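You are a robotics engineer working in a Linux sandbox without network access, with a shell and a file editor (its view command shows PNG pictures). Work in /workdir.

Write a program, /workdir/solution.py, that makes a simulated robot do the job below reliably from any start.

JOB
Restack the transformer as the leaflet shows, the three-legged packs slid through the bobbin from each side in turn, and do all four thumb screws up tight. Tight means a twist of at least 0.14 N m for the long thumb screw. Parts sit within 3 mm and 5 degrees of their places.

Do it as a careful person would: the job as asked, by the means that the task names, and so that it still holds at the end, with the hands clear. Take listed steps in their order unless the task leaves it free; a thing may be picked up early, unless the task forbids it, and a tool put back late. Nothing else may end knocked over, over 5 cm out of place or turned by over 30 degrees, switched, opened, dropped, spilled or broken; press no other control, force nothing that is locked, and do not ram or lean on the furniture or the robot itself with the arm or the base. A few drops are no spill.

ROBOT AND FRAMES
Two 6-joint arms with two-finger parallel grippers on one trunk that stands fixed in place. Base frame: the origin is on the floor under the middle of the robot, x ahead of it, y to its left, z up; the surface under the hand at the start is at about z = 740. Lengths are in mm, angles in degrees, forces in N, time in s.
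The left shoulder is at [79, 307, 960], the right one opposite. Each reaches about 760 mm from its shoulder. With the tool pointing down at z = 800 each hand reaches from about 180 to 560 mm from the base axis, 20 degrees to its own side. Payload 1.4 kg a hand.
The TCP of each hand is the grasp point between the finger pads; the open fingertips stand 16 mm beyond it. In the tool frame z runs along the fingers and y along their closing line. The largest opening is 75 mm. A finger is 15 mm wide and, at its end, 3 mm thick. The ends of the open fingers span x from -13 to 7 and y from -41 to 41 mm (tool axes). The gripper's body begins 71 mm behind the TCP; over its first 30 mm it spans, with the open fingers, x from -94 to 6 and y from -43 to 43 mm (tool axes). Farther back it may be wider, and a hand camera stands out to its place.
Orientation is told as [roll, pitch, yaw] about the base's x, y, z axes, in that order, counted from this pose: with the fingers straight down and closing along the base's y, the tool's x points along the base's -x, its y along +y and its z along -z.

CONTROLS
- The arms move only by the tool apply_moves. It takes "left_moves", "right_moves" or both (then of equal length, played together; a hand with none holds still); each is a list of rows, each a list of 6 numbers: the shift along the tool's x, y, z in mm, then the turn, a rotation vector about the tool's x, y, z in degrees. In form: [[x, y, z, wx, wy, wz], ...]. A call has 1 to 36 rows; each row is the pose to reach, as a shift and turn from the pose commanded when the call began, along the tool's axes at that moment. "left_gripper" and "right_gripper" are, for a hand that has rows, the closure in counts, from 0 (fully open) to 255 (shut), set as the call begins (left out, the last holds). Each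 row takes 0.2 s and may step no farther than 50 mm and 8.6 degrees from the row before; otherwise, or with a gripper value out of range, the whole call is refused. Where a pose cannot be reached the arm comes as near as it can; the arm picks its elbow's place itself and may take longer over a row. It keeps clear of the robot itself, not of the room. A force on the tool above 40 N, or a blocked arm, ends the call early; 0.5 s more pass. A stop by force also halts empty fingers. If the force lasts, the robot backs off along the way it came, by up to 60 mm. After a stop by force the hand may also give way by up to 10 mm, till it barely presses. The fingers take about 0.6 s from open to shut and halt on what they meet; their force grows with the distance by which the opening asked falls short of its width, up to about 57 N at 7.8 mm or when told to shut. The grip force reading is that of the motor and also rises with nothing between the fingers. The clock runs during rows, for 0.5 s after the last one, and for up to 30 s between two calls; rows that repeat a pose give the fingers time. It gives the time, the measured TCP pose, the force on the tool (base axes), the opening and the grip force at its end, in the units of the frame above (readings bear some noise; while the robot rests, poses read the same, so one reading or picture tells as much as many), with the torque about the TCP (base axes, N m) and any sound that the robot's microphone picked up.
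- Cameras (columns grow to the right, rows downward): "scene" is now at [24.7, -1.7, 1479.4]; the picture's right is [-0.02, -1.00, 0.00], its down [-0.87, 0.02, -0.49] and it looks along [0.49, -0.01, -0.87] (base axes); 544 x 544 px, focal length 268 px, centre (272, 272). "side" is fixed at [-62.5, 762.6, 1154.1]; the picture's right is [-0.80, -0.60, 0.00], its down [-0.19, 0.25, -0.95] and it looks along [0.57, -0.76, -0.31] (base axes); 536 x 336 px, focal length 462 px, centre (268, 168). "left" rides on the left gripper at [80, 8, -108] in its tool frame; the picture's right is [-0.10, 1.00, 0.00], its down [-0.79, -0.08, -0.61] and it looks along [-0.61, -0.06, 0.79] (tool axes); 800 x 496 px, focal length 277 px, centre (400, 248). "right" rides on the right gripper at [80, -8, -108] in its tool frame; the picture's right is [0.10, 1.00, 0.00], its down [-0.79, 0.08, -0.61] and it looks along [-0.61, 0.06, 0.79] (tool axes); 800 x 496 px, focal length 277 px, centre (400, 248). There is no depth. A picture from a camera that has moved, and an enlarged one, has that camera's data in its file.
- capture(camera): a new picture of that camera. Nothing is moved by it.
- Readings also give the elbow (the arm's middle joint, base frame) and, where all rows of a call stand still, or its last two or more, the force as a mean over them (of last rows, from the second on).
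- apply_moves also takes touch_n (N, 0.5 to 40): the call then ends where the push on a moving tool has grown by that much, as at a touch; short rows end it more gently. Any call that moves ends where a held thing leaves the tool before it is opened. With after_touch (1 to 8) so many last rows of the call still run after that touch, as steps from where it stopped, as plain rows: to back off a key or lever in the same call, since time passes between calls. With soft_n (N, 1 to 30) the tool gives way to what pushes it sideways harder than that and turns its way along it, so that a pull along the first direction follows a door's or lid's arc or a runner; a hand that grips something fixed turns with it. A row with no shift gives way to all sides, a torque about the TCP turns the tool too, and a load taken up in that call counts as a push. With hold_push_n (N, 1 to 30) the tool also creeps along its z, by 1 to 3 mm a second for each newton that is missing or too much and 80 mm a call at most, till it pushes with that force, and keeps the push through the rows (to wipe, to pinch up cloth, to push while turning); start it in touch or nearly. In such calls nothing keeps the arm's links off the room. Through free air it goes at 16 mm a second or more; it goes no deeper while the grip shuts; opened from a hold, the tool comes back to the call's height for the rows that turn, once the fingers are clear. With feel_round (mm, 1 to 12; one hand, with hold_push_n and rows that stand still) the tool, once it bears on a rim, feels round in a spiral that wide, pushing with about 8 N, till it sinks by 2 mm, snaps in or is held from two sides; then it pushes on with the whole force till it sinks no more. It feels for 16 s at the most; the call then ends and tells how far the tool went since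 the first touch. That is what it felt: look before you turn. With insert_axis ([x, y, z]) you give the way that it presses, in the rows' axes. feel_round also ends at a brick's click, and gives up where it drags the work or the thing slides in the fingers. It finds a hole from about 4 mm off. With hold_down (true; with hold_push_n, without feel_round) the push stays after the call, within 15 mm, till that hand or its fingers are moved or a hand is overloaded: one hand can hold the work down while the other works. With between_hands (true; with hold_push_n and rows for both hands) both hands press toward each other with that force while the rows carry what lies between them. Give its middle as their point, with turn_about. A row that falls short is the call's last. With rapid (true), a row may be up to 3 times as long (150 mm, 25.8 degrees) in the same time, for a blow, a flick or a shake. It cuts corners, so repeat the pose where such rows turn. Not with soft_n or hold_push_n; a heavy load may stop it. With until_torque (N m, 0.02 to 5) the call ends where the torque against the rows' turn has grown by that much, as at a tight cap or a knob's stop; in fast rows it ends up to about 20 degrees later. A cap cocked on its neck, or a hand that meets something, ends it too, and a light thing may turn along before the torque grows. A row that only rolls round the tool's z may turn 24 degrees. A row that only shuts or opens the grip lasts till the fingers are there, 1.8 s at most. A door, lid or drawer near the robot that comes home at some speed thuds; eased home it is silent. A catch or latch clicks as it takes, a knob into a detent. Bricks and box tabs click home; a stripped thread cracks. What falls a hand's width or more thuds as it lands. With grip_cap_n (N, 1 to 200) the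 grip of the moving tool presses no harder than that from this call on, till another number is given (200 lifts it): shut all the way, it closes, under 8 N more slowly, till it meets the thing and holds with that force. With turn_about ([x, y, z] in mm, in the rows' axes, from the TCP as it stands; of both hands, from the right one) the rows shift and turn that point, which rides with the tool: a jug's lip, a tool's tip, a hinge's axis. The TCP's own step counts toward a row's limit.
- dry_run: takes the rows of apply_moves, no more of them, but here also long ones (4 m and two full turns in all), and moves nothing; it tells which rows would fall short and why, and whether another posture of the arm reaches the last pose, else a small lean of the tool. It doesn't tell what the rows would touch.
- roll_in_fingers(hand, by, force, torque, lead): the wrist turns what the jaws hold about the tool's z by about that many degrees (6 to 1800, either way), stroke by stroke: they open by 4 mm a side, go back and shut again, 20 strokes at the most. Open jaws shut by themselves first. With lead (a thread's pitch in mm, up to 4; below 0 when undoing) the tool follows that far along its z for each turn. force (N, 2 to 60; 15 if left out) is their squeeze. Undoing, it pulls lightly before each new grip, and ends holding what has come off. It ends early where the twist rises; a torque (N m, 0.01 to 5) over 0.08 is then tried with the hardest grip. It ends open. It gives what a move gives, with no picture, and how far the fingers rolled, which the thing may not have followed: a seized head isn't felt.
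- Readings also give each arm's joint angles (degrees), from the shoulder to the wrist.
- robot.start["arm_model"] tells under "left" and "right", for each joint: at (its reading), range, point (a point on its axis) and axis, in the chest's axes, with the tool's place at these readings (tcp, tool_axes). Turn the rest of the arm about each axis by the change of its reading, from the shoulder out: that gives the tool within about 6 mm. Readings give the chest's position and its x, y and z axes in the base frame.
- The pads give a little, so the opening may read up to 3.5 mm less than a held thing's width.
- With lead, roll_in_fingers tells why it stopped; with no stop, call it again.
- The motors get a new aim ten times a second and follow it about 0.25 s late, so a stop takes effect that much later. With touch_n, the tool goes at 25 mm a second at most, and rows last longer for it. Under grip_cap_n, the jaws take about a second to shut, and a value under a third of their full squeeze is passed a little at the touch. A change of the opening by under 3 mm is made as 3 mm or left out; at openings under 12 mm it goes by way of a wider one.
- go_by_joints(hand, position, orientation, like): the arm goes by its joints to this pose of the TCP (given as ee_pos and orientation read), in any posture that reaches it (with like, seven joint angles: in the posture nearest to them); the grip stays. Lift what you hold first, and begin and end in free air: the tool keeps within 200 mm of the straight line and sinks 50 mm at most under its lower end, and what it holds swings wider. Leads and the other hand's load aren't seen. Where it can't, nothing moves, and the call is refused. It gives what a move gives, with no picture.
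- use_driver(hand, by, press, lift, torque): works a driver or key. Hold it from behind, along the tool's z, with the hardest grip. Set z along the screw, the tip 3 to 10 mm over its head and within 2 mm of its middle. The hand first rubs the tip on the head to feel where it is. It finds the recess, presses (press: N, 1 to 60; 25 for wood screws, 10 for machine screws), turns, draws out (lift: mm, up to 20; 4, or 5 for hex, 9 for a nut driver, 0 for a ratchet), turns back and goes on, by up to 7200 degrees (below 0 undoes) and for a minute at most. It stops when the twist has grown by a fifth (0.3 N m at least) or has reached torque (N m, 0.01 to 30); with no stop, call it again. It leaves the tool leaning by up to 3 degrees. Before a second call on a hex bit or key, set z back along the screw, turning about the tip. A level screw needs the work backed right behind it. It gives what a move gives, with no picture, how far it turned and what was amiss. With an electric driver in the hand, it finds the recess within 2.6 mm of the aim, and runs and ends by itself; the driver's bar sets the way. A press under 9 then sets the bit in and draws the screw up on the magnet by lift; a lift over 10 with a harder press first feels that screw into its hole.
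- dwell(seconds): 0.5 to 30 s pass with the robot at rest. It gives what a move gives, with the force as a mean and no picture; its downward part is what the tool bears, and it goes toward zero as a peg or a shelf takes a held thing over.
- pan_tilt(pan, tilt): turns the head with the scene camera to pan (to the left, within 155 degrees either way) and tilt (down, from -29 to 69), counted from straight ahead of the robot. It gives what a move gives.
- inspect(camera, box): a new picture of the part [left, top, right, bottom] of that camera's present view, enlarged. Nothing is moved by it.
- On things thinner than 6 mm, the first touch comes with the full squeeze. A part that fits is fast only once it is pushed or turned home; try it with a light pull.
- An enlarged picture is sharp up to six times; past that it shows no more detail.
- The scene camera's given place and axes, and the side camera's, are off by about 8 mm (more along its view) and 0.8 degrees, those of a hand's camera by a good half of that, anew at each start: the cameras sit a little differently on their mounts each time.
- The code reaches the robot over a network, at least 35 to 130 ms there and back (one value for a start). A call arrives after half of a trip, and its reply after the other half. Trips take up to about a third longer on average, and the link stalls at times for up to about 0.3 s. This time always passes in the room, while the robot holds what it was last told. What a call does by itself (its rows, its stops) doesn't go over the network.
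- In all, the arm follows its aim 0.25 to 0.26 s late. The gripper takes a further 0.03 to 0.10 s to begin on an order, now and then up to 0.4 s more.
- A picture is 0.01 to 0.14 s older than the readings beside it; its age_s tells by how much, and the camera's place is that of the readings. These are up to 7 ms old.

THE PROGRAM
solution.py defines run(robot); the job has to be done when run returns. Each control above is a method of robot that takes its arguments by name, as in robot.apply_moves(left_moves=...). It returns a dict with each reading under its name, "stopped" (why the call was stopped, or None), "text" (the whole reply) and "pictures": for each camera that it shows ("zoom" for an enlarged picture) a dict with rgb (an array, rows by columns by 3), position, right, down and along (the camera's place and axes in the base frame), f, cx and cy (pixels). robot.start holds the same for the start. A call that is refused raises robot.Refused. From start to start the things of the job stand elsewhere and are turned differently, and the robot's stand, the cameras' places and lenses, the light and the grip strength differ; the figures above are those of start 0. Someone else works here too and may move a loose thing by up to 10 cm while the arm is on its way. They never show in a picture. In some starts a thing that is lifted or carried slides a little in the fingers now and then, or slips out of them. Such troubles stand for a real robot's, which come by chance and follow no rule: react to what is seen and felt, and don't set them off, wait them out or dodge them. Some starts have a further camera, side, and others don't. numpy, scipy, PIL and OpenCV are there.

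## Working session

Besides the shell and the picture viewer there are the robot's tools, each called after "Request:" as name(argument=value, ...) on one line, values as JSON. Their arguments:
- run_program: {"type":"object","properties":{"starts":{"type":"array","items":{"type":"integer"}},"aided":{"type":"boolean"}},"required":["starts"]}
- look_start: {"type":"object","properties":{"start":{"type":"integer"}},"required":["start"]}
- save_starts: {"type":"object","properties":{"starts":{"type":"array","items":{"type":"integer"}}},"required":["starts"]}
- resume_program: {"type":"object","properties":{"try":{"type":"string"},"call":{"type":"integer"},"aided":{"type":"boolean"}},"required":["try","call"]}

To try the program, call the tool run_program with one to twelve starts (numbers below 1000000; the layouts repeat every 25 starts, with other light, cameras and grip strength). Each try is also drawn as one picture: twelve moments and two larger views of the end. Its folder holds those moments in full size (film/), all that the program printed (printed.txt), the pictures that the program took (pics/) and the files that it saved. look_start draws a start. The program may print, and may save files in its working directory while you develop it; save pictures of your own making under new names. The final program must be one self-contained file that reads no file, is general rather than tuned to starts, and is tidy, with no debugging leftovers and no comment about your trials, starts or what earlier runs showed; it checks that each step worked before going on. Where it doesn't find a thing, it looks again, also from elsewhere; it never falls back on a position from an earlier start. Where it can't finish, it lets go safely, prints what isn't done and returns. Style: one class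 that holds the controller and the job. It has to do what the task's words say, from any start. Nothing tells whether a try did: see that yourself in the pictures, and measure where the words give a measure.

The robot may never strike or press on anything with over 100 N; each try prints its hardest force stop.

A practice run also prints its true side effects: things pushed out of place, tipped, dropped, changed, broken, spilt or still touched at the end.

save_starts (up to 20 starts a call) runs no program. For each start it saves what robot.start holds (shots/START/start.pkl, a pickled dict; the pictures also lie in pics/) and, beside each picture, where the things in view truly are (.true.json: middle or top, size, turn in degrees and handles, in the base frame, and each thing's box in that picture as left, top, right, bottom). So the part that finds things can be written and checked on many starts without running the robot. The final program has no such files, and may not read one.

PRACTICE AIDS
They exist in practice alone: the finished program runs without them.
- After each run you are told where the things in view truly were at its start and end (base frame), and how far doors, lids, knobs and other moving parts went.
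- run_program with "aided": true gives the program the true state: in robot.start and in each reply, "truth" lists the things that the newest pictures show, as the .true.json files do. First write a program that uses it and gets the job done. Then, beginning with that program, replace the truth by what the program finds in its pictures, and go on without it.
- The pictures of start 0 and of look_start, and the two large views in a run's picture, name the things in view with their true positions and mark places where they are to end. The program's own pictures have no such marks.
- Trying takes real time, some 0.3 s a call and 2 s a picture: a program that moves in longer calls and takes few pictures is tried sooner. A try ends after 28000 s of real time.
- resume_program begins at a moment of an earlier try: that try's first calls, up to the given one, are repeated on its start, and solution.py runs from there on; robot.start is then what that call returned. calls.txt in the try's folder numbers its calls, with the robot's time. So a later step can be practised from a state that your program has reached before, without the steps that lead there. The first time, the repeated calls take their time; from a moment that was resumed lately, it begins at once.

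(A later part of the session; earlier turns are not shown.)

```bash
cd /workdir && cat src/kin.py src/vis.py
```

```text
from functools import lru_cache

import numpy as np
import cv2
from scipy.spatial import ConvexHull
from scipy.spatial.transform import Rotation as Rot

DOWN = np.diag([-1.0, 1.0, -1.0])
SIDE, OTHER = {"left": 1.0, "right": -1.0}, {"left": "right", "right": "left"}
TABLE_HEIGHT = 740.0
LIMITS = np.array([[-140, 140], [-88, 118], [14, 175], [-88, 88], [2, 178], [-118, 118]], float)


def turn(axis, degrees):
    """Rotation matrix about "x", "y", "z" or a vector."""
    v = np.eye(3)["xyz".index(axis)] if isinstance(axis, str) else unit(axis)
    return cv2.Rodrigues(v * np.radians(degrees))[0]


def unit(v):
    v = np.asarray(v, float)
    return v / np.linalg.norm(v)


def bearing(v):
    return np.degrees(np.arctan2(v[1], v[0]))


def pose(R=None, p=(0, 0, 0)):
    T = np.eye(4)
    if R is not None:
        T[:3, :3] = R
    T[:3, 3] = p
    return T


def inv(T):
    return pose(T[:3, :3].T, -T[:3, :3].T @ T[:3, 3])


def rotvec(R):
    return Rot.from_matrix(R[..., :3, :3]).as_rotvec(degrees=True)


def from_rotvec(w):
    return cv2.Rodrigues(np.radians(np.asarray(w, float)))[0]


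def joint_turns(axis, degrees):
    c, s = np.cos(np.radians(degrees)), np.sin(np.radians(degrees))
    i, j = (axis + 1) % 3, (axis + 2) % 3
    R = np.zeros(np.shape(degrees) + (3, 3))
    R[..., axis, axis], R[..., i, i], R[..., j, j], R[..., j, i], R[..., i, j] = 1, c, c, s, -s
    return R


def forward(hand, q, links=False):
    """Tool poses for joint angles (both arms counted as the right one is), or the joints' places."""
    q = np.moveaxis(np.asarray(q, float), -1, 0)
    R = joint_turns(2, q[0])
    shoulder = np.array([60.0, 300.0 * SIDE[hand], 960.0]) + R @ [20, 0, 0]
    elbow = shoulder + R @ joint_turns(1, q[1]) @ [0, 0, 264]
    forearm = elbow + R @ joint_turns(1, q[1] + q[2] - 90) @ [245, 0, 60]
    R = R @ joint_turns(1, q[1] + q[2] + q[3] - 180)
    wrist = forearm + R @ [0, 0, -74]
    if links:
        return np.array([shoulder, elbow, forearm, wrist])
    R = R @ joint_turns(0, 90 - q[4]) @ joint_turns(2, -q[5]) @ DOWN
    T = np.zeros(R.shape[:-2] + (4, 4))
    T[..., :3, :3], T[..., :3, 3], T[..., 3, 3] = R, wrist + R @ [44, 0, 166.3], 1
    return T


def inverse(hand, T):
    """Joint angles for tool poses; beyond reach the elbow angle falls under its limit."""
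    R = T[..., :3, :3]
    w = T[..., :3, 3] - R @ [44, 0, 166.3] - [60, 300 * SIDE[hand], 960]
    q0 = np.degrees(np.arctan2(w[..., 1], w[..., 0]))
    M = joint_turns(2, -q0) @ R @ DOWN
    side = np.arcsin(np.clip(M[..., 1, 2], -1, 1))
    pitch = np.arctan2(M[..., 0, 2], M[..., 2, 2])
    roll = np.arctan2(-M[..., 1, 0], M[..., 1, 1])
    r, z = np.hypot(w[..., 0], w[..., 1]) + 74 * np.sin(pitch) - 20, w[..., 2] + 74 * np.cos(pitch)
    fore = np.hypot(245, 60)
    c = (r * r + z * z - 264 ** 2 - fore ** 2) / (2 * 264 * fore)
    bend = np.arccos(np.clip(c, -1, 1))
    q1 = np.degrees(np.arctan2(r, z) - np.arctan2(fore * np.sin(bend), 264 + fore * np.cos(bend)))
    q2 = np.degrees(bend + np.arctan2(60, 245)) - 100 * np.maximum(c - 1, 0)
    return np.stack([q0, q1, q2, np.degrees(pitch) + 180 - q1 - q2, 90 + np.degrees(side), np.degrees(roll)], -1)


def reserve(q):
    """Degrees left to the nearest joint limit; a nearly straight elbow counts as near."""
    return np.minimum(np.minimum(q - LIMITS[:, 0], LIMITS[:, 1] - q).min(-1), (q[..., 2] - 24) / 2)


def strain(q):
    return 4 * np.exp(-reserve(q) / 8)


def read_pose(reply, hand):
    R = Rot.from_euler("xyz", reply[hand + "_orientation"], degrees=True).as_matrix() @ DOWN
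    return pose(R, reply[hand + "_ee_pos"])


def closure(hand, opening):
    return {hand + "_gripper": int(round(np.clip(255 * (1 - opening / 75), 0, 255)))}


def tool(yaw, pitch=0.0, roll=0.0, p=(0, 0, 0)):
    """A tool pose; a pitch under zero leans the wrist toward the hand camera's side."""
    return pose(turn("z", yaw) @ turn("y", pitch) @ turn("x", roll) @ DOWN, p)


def shifted(T, d):
    T = np.array(T)
    T[..., :3, 3] += d
    return T


def lifted(T, dz):
    return shifted(T, [0, 0, dz])


def between(A, B, share):
    return pose(from_rotvec(share * rotvec(B[:3, :3] @ A[:3, :3].T)) @ A[:3, :3], A[:3, 3] + share * (B[:3, 3] - A[:3, 3]))


ERROR_SPREAD = np.r_[12, 12, 3, 0.1, 0.1, 0.7, np.tile(np.r_[0.8, 1.2, 1.2, 2.5, 2.5, 2.5, 4, 4, 6, 0.6, 0.6, 0.6, 0.6, 0.6, 0.6, 0.6], 2)]
JOINT_PLAY = np.array([0.1, 0.05, 0.05, 0.1, 0.12, 0.25])
BACKLASH, LAG = 0.17, np.array([0.25, 0.27, 0.15, 0.44, 0.55, 0.53])
SLACK_LIMIT = np.array([0.5, 0.8, 1.4, 1.4, 1.2, 1.2])


# ---------------------------------------------------------------- shapes
FACES = 16


def move(T, points):
    return np.asarray(points, float) @ T[:3, :3].T + T[:3, 3]


def rect(x0, x1, y0, y1):
    return [(x0, y0), (x1, y0), (x1, y1), (x0, y1)]


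def circle(x, y, r, n=12):
    a = np.arange(n) * 2 * np.pi / n
    return np.c_[x + r * np.cos(a), y + r * np.sin(a)]


def solid(points, grow=-0.2):
    """Convex body round the points, as its corners and a fixed number of planes."""
    planes = np.unique(np.round(ConvexHull(points).equations, 5), axis=0)
    planes[:, 3] -= grow
    return np.asarray(points, float), np.resize(planes, (FACES, 4))


def block(outline, z0, z1, grow=-0.2):
    return solid([(x, y, z) for x, y in outline for z in (z0, z1)], grow)


def moved_solids(T, solids):
    return [(move(T, corners), planes @ inv(T)) for corners, planes in solids]


def line(a, b, n1, n2, weight=1.0, gap=2.0):
    """Samples along an edge: point, direction, the two faces' normals, weight (under zero if it shows only as an outline)."""
    a, b = np.array(a, float), np.array(b, float)
    n = max(int(np.linalg.norm(b - a) / gap), 1)
    points = a + (b - a) * ((np.arange(n) + 0.5) / n)[:, None]
    return np.c_[points, np.tile(np.r_[unit(b - a), n1, n2, weight], (n, 1))]


def prism(outline, z0, z1, top=1.0, bottom=0.5, upright=0.5, gap=2.0):
    """Edge samples of an upright prism; a clockwise outline makes a hole."""
    P = np.array(outline, float)
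    normals = [np.r_[unit([b[1] - a[1], a[0] - b[0]]), 0] for a, b in zip(P, np.roll(P, -1, 0))]
    rows = []
    for i, (a, b) in enumerate(zip(P, np.roll(P, -1, 0))):
        rows += [line([*a, z1], [*b, z1], normals[i], (0, 0, 1), top, gap),
                 line([*a, z0], [*b, z0], normals[i], (0, 0, -1), bottom, gap),
                 line([*a, z0], [*a, z1], normals[i], normals[i - 1], upright, gap)]
    rows = np.vstack(rows)
    return rows[rows[:, 12] != 0]


def ring(x, y, z, r, up=1.0, weight=1.0, n=12):
    """Edge samples of a bore's mouth in a level face."""
    P = circle(0, 0, 1, n)
    face = np.tile([0, 0, up], (n, 1))
    return np.c_[P * r + [x, y], np.full(n, z), -P[:, 1], P[:, 0], np.zeros(n), face, face, np.full(n, weight)]


def moved_edges(T, E):
    R = T[:3, :3].T
    return np.c_[move(T, E[:, :3]), E[:, 3:6] @ R, E[:, 6:9] @ R, E[:, 9:12] @ R, E[:, 12]]


def rim(z, r, slants, weight, n):
    """Edge samples round the z axis, between two faces that slant by these degrees from facing outward to facing up."""
    E = ring(0, 0, z, r, 1, weight, n)
    for k, a in zip((6, 9), np.radians(slants)):
        E[:, k:k + 3] = np.c_[E[:, :2] / r * np.cos(a), np.full(n, np.sin(a))]
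    return E


def shape(edges, solids, rounds=(), **traits):
    """A model: edges and cones (radius and height at both ends, weight) to be seen, solids and points that take up room."""
    points = np.vstack([corners for corners, _ in solids] + [E[:, :3] for E in edges])
    points = points[np.unique(np.round(points / 2.5), axis=0, return_index=True)[1]]
    return {"edges": np.vstack(edges), "solids": list(solids), "rounds": list(rounds), "points": points, **traits}


def bulk(items):
    """Models at their poses, merged for clearance tests."""
    solids = [s for model, T in items for s in moved_solids(T, model["solids"])]
    return {"points": np.vstack([move(T, model["points"]) for model, T in items]), "planes": np.array([s[1] for s in solids]),
            "low": np.array([s[0].min(0) for s in solids]), "high": np.array([s[0].max(0) for s in solids])}


def gap(points, body, far):
    """A lower bound of the distance from the points to the body's solids, far at the most."""
    near = ((points[:, None] > body["low"] - far) & (points[:, None] < body["high"] + far)).all(2)
    if not near.any():
        return far
    points, planes = points[near.any(1)], body["planes"][near.any(0)].reshape(-1, 4)
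    return min(far, float((points @ planes[:, :3].T + planes[:, 3]).reshape(len(points), -1, FACES).max(2).min()))


def clearance(body, T, world, far=15.0):
    points = move(inv(T), world["points"])
    points = points[((points > body["low"].min(0) - far) & (points < body["high"].max(0) + far)).all(1)]
    return min(gap(points, body, far), gap(move(T, body["points"]), world, far))


def in_line(solids, eye, centre, radius):
    """The solids that may stand between the eye and a ball."""
    kept = []
    for item in solids:
        middle = item[0].mean(0)
        share = np.clip((middle - eye) @ (centre - eye) / ((centre - eye) @ (centre - eye)), 0, 1)
        if np.linalg.norm(eye + share * (centre - eye) - middle) < np.linalg.norm(item[0] - middle, axis=1).max() + radius * share:
            kept.append(item)
    return kept


def hidden(points, eye, solids):
    """Which points lie behind one of the solids, seen from the eye."""
    if not len(solids) or not len(points):
        return np.zeros(len(points), bool)
    planes = np.concatenate([s[1] for s in solids])
    a = (points @ planes[:, :3].T + planes[:, 3]).reshape(len(points), -1, FACES)
    b = (planes[:, :3] @ eye + planes[:, 3]).reshape(1, -1, FACES) - a
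    t = -a / np.where(np.abs(b) < 1e-9, 1e-9, b)
    enter = np.where(b < 0, t, 0).max(2)
    leave = np.where(b >= 0, t, 1).min(2)
    return (enter < leave).any(1)


def seen_edges(model, T, view):
    """The model's edge samples that the view should show, in the model's frame."""
    eye = move(inv(T), view["T"][:3, 3])
    E = [model["edges"]]
    for r0, z0, r1, z1, weight in model["rounds"]:
        tangent = (r0 + (r1 - r0) * (eye[2] - z0) / (z1 - z0)) / max(np.hypot(eye[0], eye[1]), 1)
        for sign in (1, -1) if abs(tangent) < 0.95 else ():
            out = turn("z", bearing(eye) + sign * np.degrees(np.arccos(tangent)))[:, 0]
            E.append(line(r0 * out + [0, 0, z0], r1 * out + [0, 0, z1], unit(eye), out, weight, min(1.2, (z1 - z0) / 6)))
    E = np.vstack(E)
    ray = eye - E[:, :3]
    ray /= np.linalg.norm(ray, axis=1)[:, None]
    facing = np.c_[(ray * E[:, 6:9]).sum(1), (ray * E[:, 9:12]).sum(1)]
    E = E[(facing.max(1) > 0.08) & ((E[:, 12] > 0) | (facing.min(1) < 0))]
    E[:, 12] = np.abs(E[:, 12])
    uv, depth = project(view, move(T, E[:, :3]))
    h, w = view["rgb"].shape[:2]
    E = E[(depth > 20) & (uv[:, 0] > 3) & (uv[:, 0] < w - 4) & (uv[:, 1] > 3) & (uv[:, 1] < h - 4)]
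    E = E[~hidden(E[:, :3], eye, model["solids"])]
    return E[~hidden(move(T, E[:, :3]), view["T"][:3, 3], view["cover"])]


# ---------------------------------------------------------------- pictures
def camera_pose(picture):
    U, _, V = np.linalg.svd(np.array([picture["right"], picture["down"], picture["along"]], float).T)
    return pose(U @ V, picture["position"])


def make_view(picture, T, cover=()):
    """A picture with its camera's pose and the solids that stand in its way."""
    rgb = np.ascontiguousarray(picture["rgb"][:, :, :3])
    return {"rgb": rgb, "f": picture["f"], "c": np.array([picture["cx"], picture["cy"]]) - 0.5, "T": T, "cover": list(cover),
            "cast": np.median(tints(rgb[::8, ::8]).reshape(-1, 3), axis=0), "cache": {}}


def tints(rgb):
    """Redness, blueness and brightness, as logarithms."""
    L = np.log(rgb.astype(np.float32) + 2)
    return np.stack([L[..., 0] - L[..., 1], L[..., 2] - L[..., 1], L[..., 1]], -1)


def crop(view, centre, radius, cover=()):
    """The part of the view round a ball, with more solids that may stand in its way."""
    uv, depth = project(view, centre)
    half, size = radius * view["f"] / max(depth, 40), view["rgb"].shape[1::-1]
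    low = np.clip(uv - half, 0, np.subtract(size, 16)).astype(int)
    high = np.clip(uv + half, low + 16, size).astype(int)
    part = dict(view, rgb=view["rgb"][low[1]:high[1], low[0]:high[0]], c=view["c"] - low, cache={})
    part["cover"] = in_line(view["cover"] + list(cover), view["T"][:3, 3], centre, radius)
    return part


def project(view, points):
    P = move(inv(view["T"]), points)
    return view["c"] + view["f"] * P[..., :2] / np.maximum(P[..., 2:], 1e-3), P[..., 2]


def ray_of(view, uv):
    uv = np.asarray(uv, float)
    return np.concatenate([(uv - view["c"]) / view["f"], np.ones_like(uv[..., :1])], -1) @ view["T"][:3, :3].T


def on_level(view, uv, z):
    ray, eye = ray_of(view, uv), view["T"][:3, 3]
    return eye + ray * (z - eye[2]) / ray[..., 2:]


def slopes(image, blur):
    """Colour gradients, relative to the brightness round about."""
    image = cv2.GaussianBlur(image.astype(np.float32), (0, 0), blur)
    level = cv2.GaussianBlur(image.mean(2), (0, 0), 4 * blur)[:, :, None] + 25
    return [cv2.Sobel(image, cv2.CV_32F, dx, 1 - dx) * (blur / 8) / level for dx in (1, 0)]


def sample(image, uv):
    uv = uv.astype(np.float32)
    return cv2.remap(image, uv[..., 0], uv[..., 1], cv2.INTER_LINEAR, borderMode=cv2.BORDER_REPLICATE)


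def strength(g):
    return g / (g + 0.04)


def edge_geometry(view, T, E):
    P = move(T, E[:, :3])
    uv, depth = project(view, P)
    along = project(view, P + 0.1 * E[:, 3:6] @ T[:3, :3].T)[0] - uv
    along /= np.linalg.norm(along, axis=1)[:, None] + 1e-9
    return P, uv, np.c_[-along[:, 1], along[:, 0]], depth


def edge_offsets(view, uv, normal, reach):
    """For each sample, how far along its normal the picture's edge lies (px), and how strong it is."""
    if "slopes" not in view["cache"]:
        view["cache"]["slopes"] = slopes(view["rgb"], 1.0)
    gx, gy = view["cache"]["slopes"]
    steps = np.arange(-int(reach) - 2, int(reach) + 3)
    at = uv[:, None] + steps[None, :, None] * normal[:, None]
    along = (normal[:, ::-1] * [1, -1])[:, None]
    across = sum(sample(gx, at + k * along) * normal[:, 0, None, None] + sample(gy, at + k * along) * normal[:, 1, None, None]
                 for k in (-1.5, 0, 1.5)) / 3
    g = np.linalg.norm(across, axis=2)
    peak = (g[:, 1:-1] >= g[:, :-2]) & (g[:, 1:-1] > g[:, 2:])
    merit = peak * strength(g[:, 1:-1]) * np.exp(-0.5 * (steps[1:-1] / (0.7 * reach + 0.5)) ** 2)
    k, i = merit.argmax(1) + 1, np.arange(len(uv))
    a, b, c = g[i, k - 1], g[i, k], g[i, k + 1]
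    offset = steps[k] + np.clip(0.5 * (a - c) / np.minimum(a - 2 * b + c, -1e-6), -0.5, 0.5)
    return offset, np.where(peak.any(1), np.clip((b - 0.006) / (b + 0.02), 0, 1), 0)


def twist(T, T0):
    """Shift (mm) and turn (degrees) from T0 to T, in the outer axes."""
    return np.r_[T[:3, 3] - T0[:3, 3], rotvec(T[:3, :3] @ T0[:3, :3].T)]


def twisted(T, d):
    return pose(from_rotvec(d[3:]) @ T[:3, :3], T[:3, 3] + d[:3])


def refine(model, T, views, spread, prior=None, reaches=(1.6, 1.0, 0.6, 0.4, 0.3)):
    """Fits the model's pose to the pictures' edges; spread is the prior's 6 deviations or its information matrix.
    The faces may all seem a little farther out or in, so that a small part's size says less about its distance."""
    prior = T if prior is None else prior
    spread = np.asarray(spread, float)
    known = np.diag(np.r_[np.zeros(6), model.get("swell", 1e-3) ** -2])
    known[:6, :6] = spread if spread.ndim == 2 else np.diag(1 / spread ** 2)
    info, match, count = known, 0.0, 0
    for step, reach in enumerate(reaches):
        if step in (0, 2):
            visible = [seen_edges(model, T, view) for view in views]
        rows = []
        for view, E in zip(views, visible):
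            if not len(E):
                continue
            P, uv, normal, depth = edge_geometry(view, T, E)
            scale = view["f"] / depth
            span = max(reach * np.median(scale), 1.5)
            offset, firm = edge_offsets(view, uv, normal, span)
            lateral = np.c_[normal, -((uv - view["c"]) * normal).sum(1) / view["f"]] @ view["T"][:3, :3].T
            swell = np.clip((lateral @ T[:3, :3] * (E[:, 6:9] + E[:, 9:12])).sum(1), -1, 1)
            J = np.c_[lateral, np.radians(np.cross(P - T[:3, 3], lateral)), swell]
            rows.append(np.c_[J, offset / scale, firm, E[:, 12], np.maximum(0.4 * reach, 0.6 / scale)])
        if not rows:
            break
        rows = np.vstack(rows)
        J, (miss, firm, weight, soft), d = rows[:, :7], rows[:, 7:].T, np.zeros(7)
        for _ in range(4):
            near = 1 / (1 + ((miss - J @ d) / soft) ** 2) ** 2
            w = near * firm * weight / (2.5 * soft) ** 2
            info = known + J.T @ (J * w[:, None])
            d = np.linalg.solve(info, J.T @ (w * miss) - known[:, :6] @ twist(T, prior))
        T = twisted(T, d[:6])
        match, count = float((np.sqrt(near) * firm * weight).sum() / weight.sum()), len(rows)
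    return {"T": T, "match": match, "count": count, "info": info[:6, :6]}


def evidence(fit):
    """How many more of a fit's samples lie on edges than would by chance."""
    return (fit["match"] - 0.25) * fit["count"]


def polish(model, fit, views, spread, prior):
    """Tries the fit's neighbours too, since a highlight or a shadow beside an edge can hold it."""
    axes = views[0]["T"][:3, :3].T * [[1.3], [1.3], [3.0]]
    for shift in np.vstack([axes, -axes]):
        fit = max(fit, refine(model, shifted(fit["T"], shift), views, spread, prior, (1.0, 0.6, 0.4, 0.3)), key=evidence)
    return fit


def coarse_maps(view, scale):
    """The picture shrunk, as edge strengths in eight directions."""
    key = ("coarse", scale)
    if key not in view["cache"]:
        small = cv2.resize(view["rgb"], None, fx=scale, fy=scale, interpolation=cv2.INTER_AREA)
        gx, gy = slopes(small, 0.7)
        maps = []
        for a in np.arange(8) * np.pi / 8:
            across = np.linalg.norm(gx * np.float32(np.cos(a)) + gy * np.float32(np.sin(a)), axis=2)
            along = np.linalg.norm(gy * np.float32(np.cos(a)) - gx * np.float32(np.sin(a)), axis=2)
            maps.append(cv2.GaussianBlur(strength(np.maximum(across - 0.8 * along, 0)), (0, 0), 0.7))
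        view["cache"][key] = maps
    return view["cache"][key]


def shifted_sum(maps, which, uv, weight, radius):
    """Weighted sum of map values at the points, for every shift within the radius."""
    h, w = maps[0].shape
    total = np.zeros((2 * radius + 1, 2 * radius + 1), np.float32)
    for k, (u, v), gain in zip(which, np.round(uv).astype(int).tolist(), weight.tolist()):
        u0, u1, v0, v1 = max(u - radius, 0), min(u + radius + 1, w), max(v - radius, 0), min(v + radius + 1, h)
        if u1 > u0 and v1 > v0:
            total[v0 - v + radius:v1 - v + radius, u0 - u + radius:u1 - u + radius] += gain * maps[k][v0:v1, u0:u1]
    return total


def outline_mask(view, solids, scale=1.0):
    h, w = view["rgb"].shape[:2]
    mask = np.zeros((int(round(h * scale)), int(round(w * scale))), np.uint8)
    for corners, _ in solids:
        uv, depth = project(view, corners)
        if depth.min() > 5:
            cv2.fillConvexPoly(mask, cv2.convexHull(np.round(((uv + 0.5) * scale - 0.5) * 8).astype(np.int32)), 1, shift=3)
    return mask


def scale_for(view, point, grain):
    """The shrinking that leaves about grain mm a pixel at the point, and the pixels a mm that remain."""
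    per_mm = view["f"] / max(project(view, point)[1], 40)
    scale = float(min(1.0, 2 ** (np.round(2 * np.log2(1 / (grain * per_mm))) / 2)))
    return scale, per_mm * scale


def colour_map(view, colour, scale):
    """How much each pixel looks like the colour, from 0 to 1, compared with the wood."""
    if (colour, scale) not in view["cache"]:
        small = cv2.GaussianBlur(cv2.resize(view["rgb"], None, fx=scale, fy=scale, interpolation=cv2.INTER_AREA), (0, 0), 0.8)
        red, blue, light = np.moveaxis(tints(small) - view["cast"], -1, 0)
        plain = np.clip((0.17 - red + blue) / 0.1, 0, 1)
        grey, dark = (blue - red - 0.08) / 0.16, (-light - 0.45) / 0.45
        maps = {"blue": (blue - red - 0.5) / 0.25, "brass": (-blue - 0.12) / 0.15 * np.clip((0.28 - red) / 0.1, 0, 1),
                "coil": (red - blue - 0.35) / 0.2, "steel": np.maximum(grey, dark * plain) * (blue - red < 0.75)}
        view["cache"][colour, scale] = np.clip(maps[colour], 0, 1).astype(np.float32)
    return view["cache"][colour, scale]


def colour_score(model, T, view, scale, radius):
    """How well the model's colour fills its outline and ends there, for every shift within the radius."""
    corners, free = move(T, model["painted"]), 1 - outline_mask(view, view["cover"], scale)
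    inside = outline_mask(view, [(c, None) for c in corners], scale)
    border = cv2.dilate(inside, np.ones((9, 9), np.uint8)) - cv2.dilate(inside, np.ones((3, 3), np.uint8))
    score = 0
    for mask, gain in ((inside * free, 1.0), (border * free, -0.6)):
        uv = np.argwhere(mask)[:, ::-1]
        uv = uv[::len(uv) // 60 + 1]
        score = score + shifted_sum([colour_map(view, model["colour"], scale)], [0] * len(uv), uv, np.full(len(uv), gain / (len(uv) + 3)), radius)
    return score


def search(model, guesses, view, radius, level=False, grain=0.6, keep=3):
    """Slides each guessed pose over the picture, by up to radius mm; gives the best poses."""
    scale, per_mm = scale_for(view, guesses[0][:3, 3], grain)
    maps, r = coarse_maps(view, scale), int(radius * per_mm) + 1
    grid = np.arange(-r, r + 1) / r
    cost = 0.04 * (grid[:, None] ** 2 + grid[None, :] ** 2)
    found = []
    for T in guesses:
        E = seen_edges(model, T, view)
        if len(E) < 12:
            continue
        E = E[::len(E) // 200 + 1]
        _, uv, normal, _ = edge_geometry(view, T, E)
        which = np.round(np.arctan2(normal[:, 1], normal[:, 0]) * 8 / np.pi).astype(int) % 8
        score = shifted_sum(maps, which, (uv + 0.5) * scale - 0.5, E[:, 12] / (E[:, 12].sum() + 10), r) - cost
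        if level and "colour" in model:
            score = score + 0.3 * colour_score(model, T, view, scale, r)
        for _ in range(2):
            v, u = np.unravel_index(score.argmax(), score.shape)
            centre, depth = project(view, T[:3, 3])
            at = centre + np.array([u - r, v - r]) / scale
            p = on_level(view, at, T[2, 3]) if level else view["T"][:3, 3] + ray_of(view, at) * depth
            found.append((float(score[v, u]), pose(T[:3, :3], p)))
            score[max(v - 3, 0):v + 4, max(u - 3, 0):u + 4] = -1
    return [T for _, T in sorted(found, key=lambda item: -item[0])[:keep]]


def blobs(view, colour, size, point, known=()):
    """Pixels where patches of the colour, about size mm across, are densest, the densest first."""
    scale, per_mm = scale_for(view, point, 1.5)
    image = colour_map(view, colour, scale) * (1 - outline_mask(view, view["cover"] + list(known), scale))
    sigma = 0.3 * size * per_mm
    image = cv2.GaussianBlur(image, (0, 0), sigma) - 0.7 * cv2.GaussianBlur(image, (0, 0), 2.5 * sigma)
    peaks = np.argwhere((image >= cv2.dilate(image, np.ones((int(2 * sigma) | 1,) * 2, np.uint8))) & (image > 0.08))
    peaks = peaks[np.argsort(-image[tuple(peaks.T)])]
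    return (peaks[:, ::-1] + 0.5) / scale - 0.5
```

```bash
cd /workdir && cat src/parts.py src/devtail.py
```

```text
# ---------------------------------------------------------------- the parts (mm; the work's origin is the top middle of the brass frame)
TABLE_Z, BOARD_Z, PLATE_Z, TABLE_EDGE_X, LEAFLET_X = -34.0, -22.0, -10.0, -205.0, 198.0
BOARD, PLATE, RACK = (-165, 144.5, -390, 390), (-49.8, 49.8, -69.8, 69.8), (95.3, 121.3, -304.3, -135.6)
HOLE_X, HOLE_Y, LAYER, STACK_Z, RAIL_HEIGHT = 27.5, 22.0, 8.0, 32.0, 7.0
HEAD_WIDTH, HEAD_HEIGHT, SEATED_Z, RELEASE_Z = 18, 12, 54.0, 76.0
LEVEL, HALF_TURNS = np.eye(3), [pose(turn(axis, angle)) for axis, angle in (("z", 0), ("z", 180), ("x", 180), ("y", 180))]


def foot_shape():
    edges = [prism(rect(-32.95, 32.95, -27.42, 27.42), PLATE_Z, 0), prism(rect(-22.1, 22.1, -16.8, 16.8)[::-1], PLATE_Z, 0, upright=0),
             prism(rect(-49.6, 49.6, -69.6, 69.6), -19.4, -10.8, -1, -0.3, 0, 3)]
    edges += [ring(sx * HOLE_X, sy * HOLE_Y, 0, 2.25) for sx in (1, -1) for sy in (1, -1)]
    walls = [rect(-33, -22.1, -27.45, 27.45), rect(22.1, 33, -27.45, 27.45), rect(-33, 33, 16.8, 27.45), rect(-33, 33, -27.45, -16.8)]
    plate = solid([(x, y, z) for grow, z in ((-2, PLATE_Z), (0, PLATE_Z - 2), (0, BOARD_Z + 3)) for x, y in rect(-49.6 - grow, 49.6 + grow, -69.6 - grow, 69.6 + grow)])
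    return shape(edges, [block(w, PLATE_Z, 0) for w in walls] + [plate])


def stack_shape():
    """The foot with the squared stack on it."""
    outline = rect(-32.92, 32.92, -27.42, 27.42)
    return shape([FOOT["edges"], prism(outline, 0, STACK_Z - 0.15, 1, 0, 0.7)], [block(outline, PLATE_Z, STACK_Z), FOOT["solids"][-1]])


def board_shape():
    edges = [prism(rect(*BOARD), TABLE_Z, BOARD_Z, 1, 0.2, 0, 5), prism(rect(*RACK), BOARD_Z, 18.5, 1, 0.6, 1, 3)]
    return shape(edges, [block(rect(*BOARD), TABLE_Z, BOARD_Z), block(rect(*RACK), BOARD_Z, 18.5)])


def room_shape():
    """The table and the leaflet behind the board."""
    leaflet = [(LEAFLET_X + dx + 0.48 * h, y, TABLE_Z + h) for dx in (0, 150) for y in (-300, 300) for h in (0, 290)]
    return shape([np.zeros((0, 13))], [block(rect(-260, 600, -1000, 1000), TABLE_Z - 60, TABLE_Z), solid(leaflet)])


def part(name, count, edges, solids, painted, rounds=(), **traits):
    """A loose part. Its grips are (site, closing axis, width, depths of the fingertips under the site, cost)."""
    defaults = {"rests": [LEVEL], "twins": HALF_TURNS, "period": 180, "weight_at": (0, 0, 0), "long_axis": None, "force": 200, "rails": None, "pivot": 8.0}
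    return shape(edges, solids, rounds, name=name, count=count, painted=np.array([s[0] for s in painted]), **{**defaults, **traits})


def rails_shape(*outlines):
    """The wooden strips on which a pack is laid out, in the pack's frame."""
    return shape([prism(r, -11, -5, gap=4) for r in outlines], [block(r, -11, -5) for r in outlines])


def e_shape():
    W, H, a, b, back, t = 32.92, 21.92, 22.15, 10.85, 11.13, 3.83
    outline = [(-W, -H), (-a, -H), (-a, back), (-b, back), (-b, 1.1 - H), (1.1 - b, -H), (b - 1.1, -H), (b, 1.1 - H), (b, back),
               (a, back), (a, -H), (W, -H), (W, H), (-W, H)]
    solids = [block(r, -t, t) for r in (rect(-W, W, back, H), rect(-W, -a, -H, H), rect(a, W, -H, H), rect(-b, b, -H, H))]
    return part("three-legged pack", 4, [prism(outline, -t, t), ring(HOLE_X, 16.5, t, 2.75), ring(-HOLE_X, 16.5, t, 2.75)], solids, solids,
                marks=[(x, y, 0) for x in (-27, 27) for y in (-20, 16)], colour="steel", size=50, twins=HALF_TURNS[::3], period=360, grips=[((0, 2, 0), (1, 0, 0), 66, (1.7,), 0)],
                rails=rails_shape(rect(-25, 25, 13, 20), rect(-25, 25, -11, -4)))


def i_shape():
    outline, t = rect(-32.9, 32.9, -5.23, 5.23), 3.83
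    solids = [block(outline, -t, t)]
    return part("straight pack", 4, [prism(outline, -t, t), ring(HOLE_X, 0, t, 2.74), ring(-HOLE_X, 0, t, 2.74)], solids, solids,
                marks=[(x, 0, 0) for x in (-27, 27)], colour="steel", size=30, rests=[LEVEL, turn("x", 90), turn("x", -90)], long_axis=0, grips=[((0, 0, 0), (1, 0, 0), 66, (1.7,), 0)],
                rails=rails_shape(rect(-17, 17, -4, 4)), pivot=0.6)


def bobbin_shape():
    W, H, L, t, a, b, w, h = 21.5, 26.95, 16.05, 1.2, 11.87, 17.28, 21.0, 26.5
    tape = prism([(w - 4, -h), (w, 4 - h), (w, h - 4), (w - 4, h), (4 - w, h), (-w, h - 4), (-w, 4 - h), (4 - w, -h)], -5.1, 5.1, 1, 1, 0)
    tape[:, 9:12] = tape[:, 6:9]
    edges = [prism(rect(-W, W, -H, H), L - t, L, 0.7, 0.7, 0), prism(rect(-W, W, -H, H), -L, t - L, 0.7, 0.7, 0),
             prism(rect(-a, a, -b, b)[::-1], -L, L, 1, 1, 0), tape]
    solids = [block(r, z0, z1) for z0, z1, X, Y in ((L - t, L, W, H), (-L, t - L, W, H), (-L, L, w - 2, h - 2))
              for r in (rect(-X, -a, -Y, Y), rect(a, X, -Y, Y), rect(-X, X, b, Y), rect(-X, X, -Y, -b))]
    upright = pose(turn("x", 90))
    grips = [((0, 0, 0), (0, 1, 0), 32, (-8,), 0), ((0, 0, 0), (1, 0, 0), 43, (-8,), 0.3), ((0, 0, 0), (0, 0, 1), 54, (-4,), 1)]
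    return part("bobbin", 1, [moved_edges(upright, np.vstack(edges))], moved_solids(upright, solids), [block(rect(-w, w, -L, L), -h, h)],
                marks=[(x, y, z) for x in (-18, 18) for y in (-13, 13) for z in (-20, 20)], colour="coil", size=45, rests=[LEVEL, turn("x", 90), turn("y", 90)], grips=grips, force=20)


def bracket_shape():
    plate, fin = rect(-33, 33, -5, 10), rect(-21, 21, 8, 10)
    edges = [prism(plate, 0, 2, 1, 0.7, 0), prism(fin, 2, 14, 1, 0, 1), ring(HOLE_X, 0, 2, 2.75), ring(-HOLE_X, 0, 2, 2.75),
             ring(HOLE_X, 0, 0, 2.75, -1), ring(-HOLE_X, 0, 0, 2.75, -1)]
    solids = [block(plate, 0, 2), block(fin, 0, 14)]
    grips = [((x, 9, 8), (0, 1, 0), 2, (3, 1), abs(x) / 30) for x in (0, 10, -10)] + [((0, 2.5, 1), (1, 0, 0), 66, (3.5, 1), 1)]
    return part("bracket", 2, edges, solids, solids, marks=[(x, 0, 0) for x in (-27, 27)], colour="brass", size=30, rests=[LEVEL, turn("x", -90), turn("x", 135)],
                twins=HALF_TURNS[:1], period=360, weight_at=(0, 4.5, 3.3), long_axis=0, grips=grips, swell=0.08)


def screw_shape():
    head, collar, shank = block(circle(0, 0, 8.4), -5.8, 5.8), block(circle(0, 0, 3.9, 8), -20, -6), block(circle(0, 0, 1.9, 6), -57, -20)
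    edges = [rim(6 * s, 8.3, (90 * s, 45 * s), -1, 28) for s in (1, -1)] + [rim(5.35 * s, 8.9, (45 * s, 0), -1, 28) for s in (1, -1)]
    edges += [rim(6, 8.3, (90, 90), 0.3, 16), rim(-19.9, 4, (-90, 0), 0.6, 10), line((0, 0, -60), (0, 0, -20), (0, 0, 0), (0, 0, 0))]
    grips = [((0, 0, 0), None, 18, (4.5, 2.5), 0), ((0, 0, -14.5), None, 8, (3, 1.5), 2.5), ((0, 0, -29), None, 4, (2,), 4), ((0, 0, -45), None, 4, (2,), 5)]
    return part("thumb screw", 4, edges, [head, collar, shank], [head], 
                [(8.9, -5.3, 8.9, 5.3, 1.0), (4.05, -20, 4.05, -6, 1.0), (1.95, -57, 1.95, -20, 0.8), (0.45, -60, 1.85, -57.2, 1.0)],
                marks=[(0, 0, -60), (0, 0, -42)], colour="steel", size=18, rests=[turn("y", 90)], twins=HALF_TURNS[:1], period=360, weight_at=(0, 0, -12), long_axis=2, grips=grips, swell=0.15)


@lru_cache(maxsize=None)
def hand_shape(opening):
    """Fingers, gripper body, wrist and hand camera, in the tool's frame."""
    sections = ((16, -4.5, 0, 3), (-12, -31, 0.6, 7.8), (-36, -58, 2, 18), (-47, -94, 2.5, 23), (-62, -94, 3, 24))
    solids, edges = [], []
    for s in (1, -1):
        corners = [[(x, s * (opening / 2 + y), z) for x in (x0, 6.5) for y in (inner, outer)] for z, x0, inner, outer in sections]
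        solids += [solid(a + b, 0) for a, b in zip(corners, corners[1:])]
        edges += [line(a, b, (0, 0, 0), (0, 0, 0), gap=4) for a, b in zip(corners[0], corners[1])]
    camera = [np.array([80, y, -108]) + a * np.array([-0.61, 0, 0.79]) + d * np.array([-0.79, 0, -0.61])
              for y in (-26, 26) for a in (5, -26) for d in (-24, 24)]
    solids += [block(rect(-97, 8, -45, 45), -104, -62, 0), block(rect(-82, -6, -38, 38), -200, -100, 0), solid(camera, 0),
               block(rect(-10, 75, -24, 24), -160, -128, 0)]
    return shape(edges, solids)


@lru_cache(maxsize=None)
def hand_bulk(opening):
    return bulk([(hand_shape(opening), ORIGIN)])


def finger_outline(opening):
    """The outline of the fingers as their own camera sees it."""
    runs = (([(6, 3.04, 14), (6, 7.6, -11.95), (6, 23.58, -50.6)], 1.0, 1.5), ([(6, 0.8, 15.5), (6, 2.2, 15.5)], 2.0, 0.45),
            ([(-5.75, 0, 15), (-23.24, 0.34, -5), (-42.14, 1.76, -25)], 1.0, 2.2))
    edges = []
    for s in (1, -1):
        for points, weight, step in runs:
            points = [(x, s * (opening / 2 + y), z) for x, y, z in points]
            edges += [line(a, b, (1, 0, 0), (1, 0, 0), weight, step) for a, b in zip(points, points[1:])]
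    return shape(edges, [])


def joined(items):
    """One model made of several at their poses."""
    return shape([moved_edges(T, model["edges"]) for model, T in items], [s for model, T in items for s in moved_solids(T, model["solids"])])


ORIGIN = np.eye(4)
PAD, FINGERTIP = np.array([0, 0, 12.5]), np.array([(6.2, 0, 15.7), (-4.2, 0, 15.7)])
FINGER_MARKS = np.array([(0, y, 14) for y in (-25, 25)] + [(0, 0, -30)], float)
SURE, LIKELY = 0.68, 0.45
FOOT, FIXTURE, ROOM = foot_shape(), board_shape(), room_shape()
STACK = stack_shape()
RACK_SHAPE = shape([prism(rect(*RACK), BOARD_Z, 18.5, gap=8)], FIXTURE["solids"][1:])
MAST = shape([np.zeros((0, 13))], [block(circle(0, 0, 75, 8), 0, 1600)])
LINK = shape([np.zeros((0, 13))], [block(circle(0, 0, 42, 8), -38, 38)])
BOBBIN, E_PACK, I_PACK, BRACKET, SCREW = KINDS = bobbin_shape(), e_shape(), i_shape(), bracket_shape(), screw_shape()


def floor_height(points, board):
    """The height of the table, the board (which lies at that pose) or the foot's plate under the points."""
    height = np.full(np.shape(points)[:-1], TABLE_Z)
    for (x0, x1, y0, y1), z, P in ((BOARD, BOARD_Z, move(inv(board), points)), (PLATE, PLATE_Z, points)):
        height[(P[..., 0] > x0) & (P[..., 0] < x1) & (P[..., 1] > y0) & (P[..., 1] < y1)] = z
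    return height


def height_over_floor(kind, T, board):
    points = move(T, kind["points"])
    return float((points[:, 2] - floor_height(points, board)).min())


def laid_down(kind, R, place, board):
    """The pose in which the part, turned by R, comes to rest with its origin over the place."""
    tilts = np.array([R])
    if kind["long_axis"] is not None:
        across = unit(np.cross([0, 0, 1], R[:, kind["long_axis"]]))
        tilts = Rot.from_rotvec(np.arange(-30, 31, 2.0)[:, None] * across, degrees=True).as_matrix() @ R
    points = kind["points"] @ tilts.transpose(0, 2, 1) + [place[0], place[1], 0]
    z = (floor_height(points, board) - points[..., 2]).max(1)
    best = np.argmin(z + tilts[:, 2] @ kind["weight_at"])
    return pose(tilts[best], (place[0], place[1], z[best]))


def twins_of(kind):
    """The turns after which a part looks and serves the same."""
    return [pose(turn("z", yaw)) for yaw in range(0, 360, 15)] if kind is SCREW else kind["twins"]


def right_way_up(kind, T):
    return max((T @ twin for twin in kind["twins"]), key=lambda twin: round(twin[2, 2], 3))


def fit_part(kind, guesses, view, radius, spread, level=True, keep=3):
    """The best fit of a part near the guesses, with a score that also counts its colour."""
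    def scored(fit):
        colour = colour_score(kind, fit["T"], view, scale_for(view, fit["T"][:3, 3], 0.6)[0], 0)
        return dict(fit, score=(fit["match"] + 0.3 * float(np.sum(colour))) * fit["count"] / (fit["count"] + 10))

    fits = [scored(refine(kind, T, [view], spread)) for T in search(kind, guesses, view, radius, level, keep=keep)]
    best = max(fits, key=lambda fit: fit["score"], default={"score": 0.0, "match": 0.0, "count": 0})
    return scored(polish(kind, best, [view], spread, best["T"])) if best["score"] > 0.3 else best


def find_parts(kind, view, known, count, board):
    """Fits of up to so many parts of a kind that the known solids don't explain, the best first."""
    middle = on_level(view, np.array(view["rgb"].shape[1::-1]) / 2, BOARD_Z)
    seeds = blobs(view, kind["colour"], kind["size"], middle, [s for s in known if s is not FOOT["solids"][-1]])
    x, y, _ = move(inv(board), on_level(view, seeds, TABLE_Z)).T
    fits = []
    for uv in seeds[(x > TABLE_EDGE_X) & (x < LEAFLET_X + 60) & (np.abs(y) < 510) & (ray_of(view, seeds)[:, 2] < -0.2)][:2 * count + 3]:
        place, best = on_level(view, uv, BOARD_Z + 8), {"score": 0.0}
        part_view = crop(view, place, 100, known)
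        for rest in kind["rests"]:
            if best["score"] < SURE:
                rise = RAIL_HEIGHT if kind["rails"] and rest is LEVEL else 0.0
                place = on_level(view, uv, laid_down(kind, rest, place, board)[2, 3] + rise)
                guesses = [lifted(laid_down(kind, turn("z", yaw) @ rest, place, board), rise) for yaw in np.arange(0, kind["period"], 7.5)]
                fit = fit_part(kind, guesses, part_view, 0.4 * kind["size"] + 5, (8, 8, 5, 6, 6, 8))
                best = max(best, fit, key=lambda item: item["score"])
        fits.append(best)
        if sum(fit["score"] > SURE for fit in fits) > count:
            break
    found = []
    for fit in sorted(fits, key=lambda item: -item["score"]):
        if fit["score"] > LIKELY + 0.04 and fit["count"] > 35 and TABLE_EDGE_X < (inv(board) @ fit["T"])[0, 3] < LEAFLET_X - 12 and all(np.linalg.norm(fit["T"][:3, 3] - other["T"][:3, 3]) > 0.6 * kind["size"] for other in found):
            found.append(fit)
    return found[:count]


def way_out(T):
    """The steepest way up in the plane of the fingers, for tool poses."""
    y = T[..., :3, 1]
    up = [0, 0, 1] - y * y[..., 2:]
    return up / np.linalg.norm(up, axis=-1, keepdims=True)


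def pivoted(grip, most):
    """The grip as it would be if the part had swung between the pads, by up to so many degrees."""
    return [pose(None, PAD) @ pose(turn("y", angle)) @ pose(None, -PAD) @ grip for angle in range(-most, most + 1, 6)]


def face_grips(T):
    """Ways to take a screw by the two faces of its head, the fingers beside its collar: the tool's poses and their costs."""
    collar = move(T, [(x, y, z) for x, y in circle(0, 0, 3.8) for z in (-10, -13, -16)])
    for skew in (0, 9, -9, 18, -18):
        closing = turn("z", skew) @ unit(T[:3, 2] * [1, 1, 0.5])
        down = unit(closing * closing[2] - [0, 0, 1])
        for y in (closing, -closing):
            for pitch in range(-60, 10, 3):
                R = np.array([np.cross(y, down), y, down]).T @ turn("y", pitch)
                for k, site in enumerate(((11.2, 0, 11), (11.2, 0, 15), (9.6, 0, 19.2), (1, 0, 20.6))):
                    P = pose(R, T[:3, 3] - R @ site)
                    if gap(move(inv(P), collar), hand_bulk(20), 1) > -0.8:
                        yield P, 4 + abs(skew) / 7 + 0.4 * k


def grip_options(kind, T, cornered):
    """Ways to take the part that lies at T: the tool's poses, and for each the part's width and a cost."""
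    poses, widths, costs = [], [], []
    for site, axis, width, depths, price in kind["grips"]:
        if axis is None:
            lines = [(turn(T[:3, 2], roll) @ unit(np.cross([0, 0, 1], T[:3, 2])), abs(roll) / 20) for roll in (0, 14, -14, 28, -28)]
        else:
            lines = [(T[:3, :3] @ axis, 0.0)]
        for closing, extra in lines:
            if abs(closing[2]) > 0.6:
                continue
            down = unit(closing * closing[2] - [0, 0, 1])
            for y in (closing, -closing):
                for pitch in range(-50, 31, 8):
                    R = np.array([np.cross(y, down), y, down]).T @ turn("y", pitch)
                    lowest = ((FINGERTIP - PAD) @ R.T @ down).max()
                    for k, depth in enumerate(depths):
                        poses.append(pose(R, move(T, site) - R @ PAD + (depth - lowest) * down))
                        widths.append(width)
                        costs.append(price + extra + 0.7 * k + ((pitch + 10) / 45) ** 2)
    for P, price in face_grips(T) if cornered else ():
        poses.append(P)
        widths.append(HEAD_HEIGHT)
        costs.append(price)
    return np.array(poses).reshape(-1, 4, 4), np.array(widths), np.array(costs)


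def step_of(kind, goal, entry, outward=(0, 0, 0)):
    """A part's move: to the entry beside its place, then straight to the goal; the camera is best on the outward side."""
    poses = np.array([goal @ twin for twin in twins_of(kind)])
    return {"kind": kind, "poses": poses, "costs": np.zeros(len(poses)), "entry": np.array(entry, float), "outward": np.array(outward, float),
            "watched": kind is SCREW}


def leaflet_steps():
    """The bobbin; four layers, each a straight pack and a three-legged one from the other side; the two brackets; the four screws."""
    steps = [step_of(BOBBIN, pose(None, (0, 0, 17)), (0, 0, 12.5))]
    for layer, side in enumerate((1, -1, 1, -1)):
        z, turned = LAYER * (layer + 0.5), turn("z", 90 + 90 * side)
        steps += [step_of(I_PACK, pose(None, (0, HOLE_Y * side, z)), (0, 5 * side, 5), (0, side, 0)),
                  step_of(E_PACK, pose(turned, (0, -5.5 * side, z)), (0, -35.3 * side, 1.2), (0, -side, 0))]
    for side in (1, -1):
        steps.append(step_of(BRACKET, pose(turn("z", 90 - 90 * side), (0, (HOLE_Y - 0.3) * side, STACK_Z)), (0, 4 * side, 5), (0, side, 0)))
    for x, y in ((1, -1), (-1, 1), (1, 1), (-1, -1)):
        steps.append(step_of(SCREW, pose(None, (x * HOLE_X, y * HOLE_Y, RELEASE_Z)), (0, 0, 21)))
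    return steps


# ---- development only
import time, pickle, traceback, os
np.set_printoptions(precision=2, suppress=True, linewidth=200)
_LOG = open('log.txt', 'w')
_T0 = time.time()
_S = {'calls': 0, 'clock': 0.0, 'truth': {}, 'kept': 0}
BUDGET, TROUBLES = 1e9, 1000
_RUN = {'troubles': 0}
class Enough(Exception):
    pass
def log(*a):
    if a and a[0] == 'TROUBLE':
        _RUN['troubles'] += 1
    print('[%4d c%4d t%4d cpu%4d]' % (time.time() - _T0, _S['calls'], _S['clock'], time.process_time()), *a, file=_LOG, flush=True)
def keep(job, view, tag, **extra):
    _S['kept'] += 1
    d = {k: v for k, v in view.items() if k != 'cache'}
    d['rgb'] = cv2.imencode('.jpg', view['rgb'], [cv2.IMWRITE_JPEG_QUALITY, 96])[1]
    d.update(extra, tag=tag, call=_S['calls'], tools={h: job.tool_pose(h) for h in SIDE}, mounts={h: job.mount(h) for h in SIDE},
             things=[dict(_flat(t), T=job.pose_of(t)) for t in job.things], held=None if job.held is None else _flat(job.held), truth=_S.get('last_truth'), foot=_S.get('foot'),
             reply={k: v for k, v in job.reply.items() if k not in ('pictures', 'text', 'arm_model', 'truth')})
    with open('views.pkl', 'ab') as f:
        pickle.dump(d, f)
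def trace(job, hand, T, attempt):
    with open('trace.txt', 'a') as f:
        print(_S['calls'], int(hand == 'left'), attempt, *np.r_[job.joints_for(hand, T), job.joints(hand), inverse(hand, job.command[hand]), twist(T, job.tool_pose(hand))].round(3), file=f)
def _flat(t):
    return dict(t, kind=[k is t['kind'] for k in KINDS].index(True))
class Counted:
    def __init__(self, robot):
        self._r, self.start, self.Refused = robot, robot.start, robot.Refused
        for t in robot.start.get('truth', []):
            if 'board' in t['name']:
                _S['foot'] = np.array([t['centre'][0] + 10, t['centre'][1], 774.0])
    def __getattr__(self, name):
        f = getattr(self._r, name)
        def call(**k):
            if time.time() - _RUN.setdefault('t0', time.time()) > BUDGET or _RUN['troubles'] > TROUBLES:
                raise Enough()
            _S['calls'] += 1
            r = f(**k)
            if 'first' not in _RUN:
                _RUN.update(first=1, t0=time.time())
            _S['clock'] = r.get('clock', _S['clock'])
            if r.get('truth'):
                _S['last_truth'] = r['truth']
            for line in r.get('text', '').split('\n'):
                if any(w in line.lower() for w in ('sound', 'heard', 'thud', 'click', 'crack')):
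                    log('SOUND', line[:200])
            return r
        return call
def truths(near=None, radius=60):
    out = []
    for t in _S.get('last_truth') or []:
        p = np.array(t['centre']) - _S.get('foot', 0)
        if 'board' not in t['name'] and (near is None or np.linalg.norm(p - near) < radius):
            out.append('%s %d %d %d y%d t%d' % (t['name'][:4], *p, t.get('yaw') or 0, t.get('tilt') or 0))
    return out
def checkpoint(job, name):
    d = {k: v for k, v in job.__dict__.items() if k not in ('robot', 'things', 'held', 'rails', 'work')}
    d['reply'] = {k: v for k, v in job.reply.items() if k not in ('pictures',)}
    d['lenses'] = {c: dict(v, rgb=v['rgb'].shape) for c, v in job.lenses.items()}
    d['things'] = [_flat(t) for t in job.things]
    d['held'] = None if job.held is None else [t is job.held for t in job.things].index(True)
    d['rails'] = [([k['rails'] is m for k in KINDS].index(True), T) for m, T in job.rails]
    pickle.dump((d, dict(_S)), open('state_%04d_%s.pkl' % (_S['calls'], name), 'wb'))
    log('CHECKPOINT', name)
def restore(robot, path):
    d, s = pickle.load(open(path, 'rb'))
    job = Restacker.__new__(Restacker)
    job.__dict__.update(d)
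    _S.update(s)
    job.robot = robot
    job.__dict__.setdefault('board', ORIGIN)
    job.__dict__.setdefault('retreat', None)
    job.__dict__.setdefault('ghosts', [])
    job.lenses = {c: dict(v, rgb=np.zeros(v['rgb'], np.uint8)) for c, v in d['lenses'].items()}
    job.things = [dict(t, kind=KINDS[t['kind']]) for t in d['things']]
    job.work = FOOT
    if d.get('squared'):
        job.work, job.things = STACK, [t for t in job.things if not t['kind']['rails']]
    job.held = None if d['held'] is None else job.things[d['held']]
    job.rails = [(KINDS[k]['rails'], T) for k, T in d['rails']]
    return job
def run(robot):
    robot = Counted(robot)
    try:
        job = restore(robot, RESUME) if RESUME else Restacker(robot)
        main(job)
    except Exception:
        log(traceback.format_exc())
        print(traceback.format_exc()[-400:])
```

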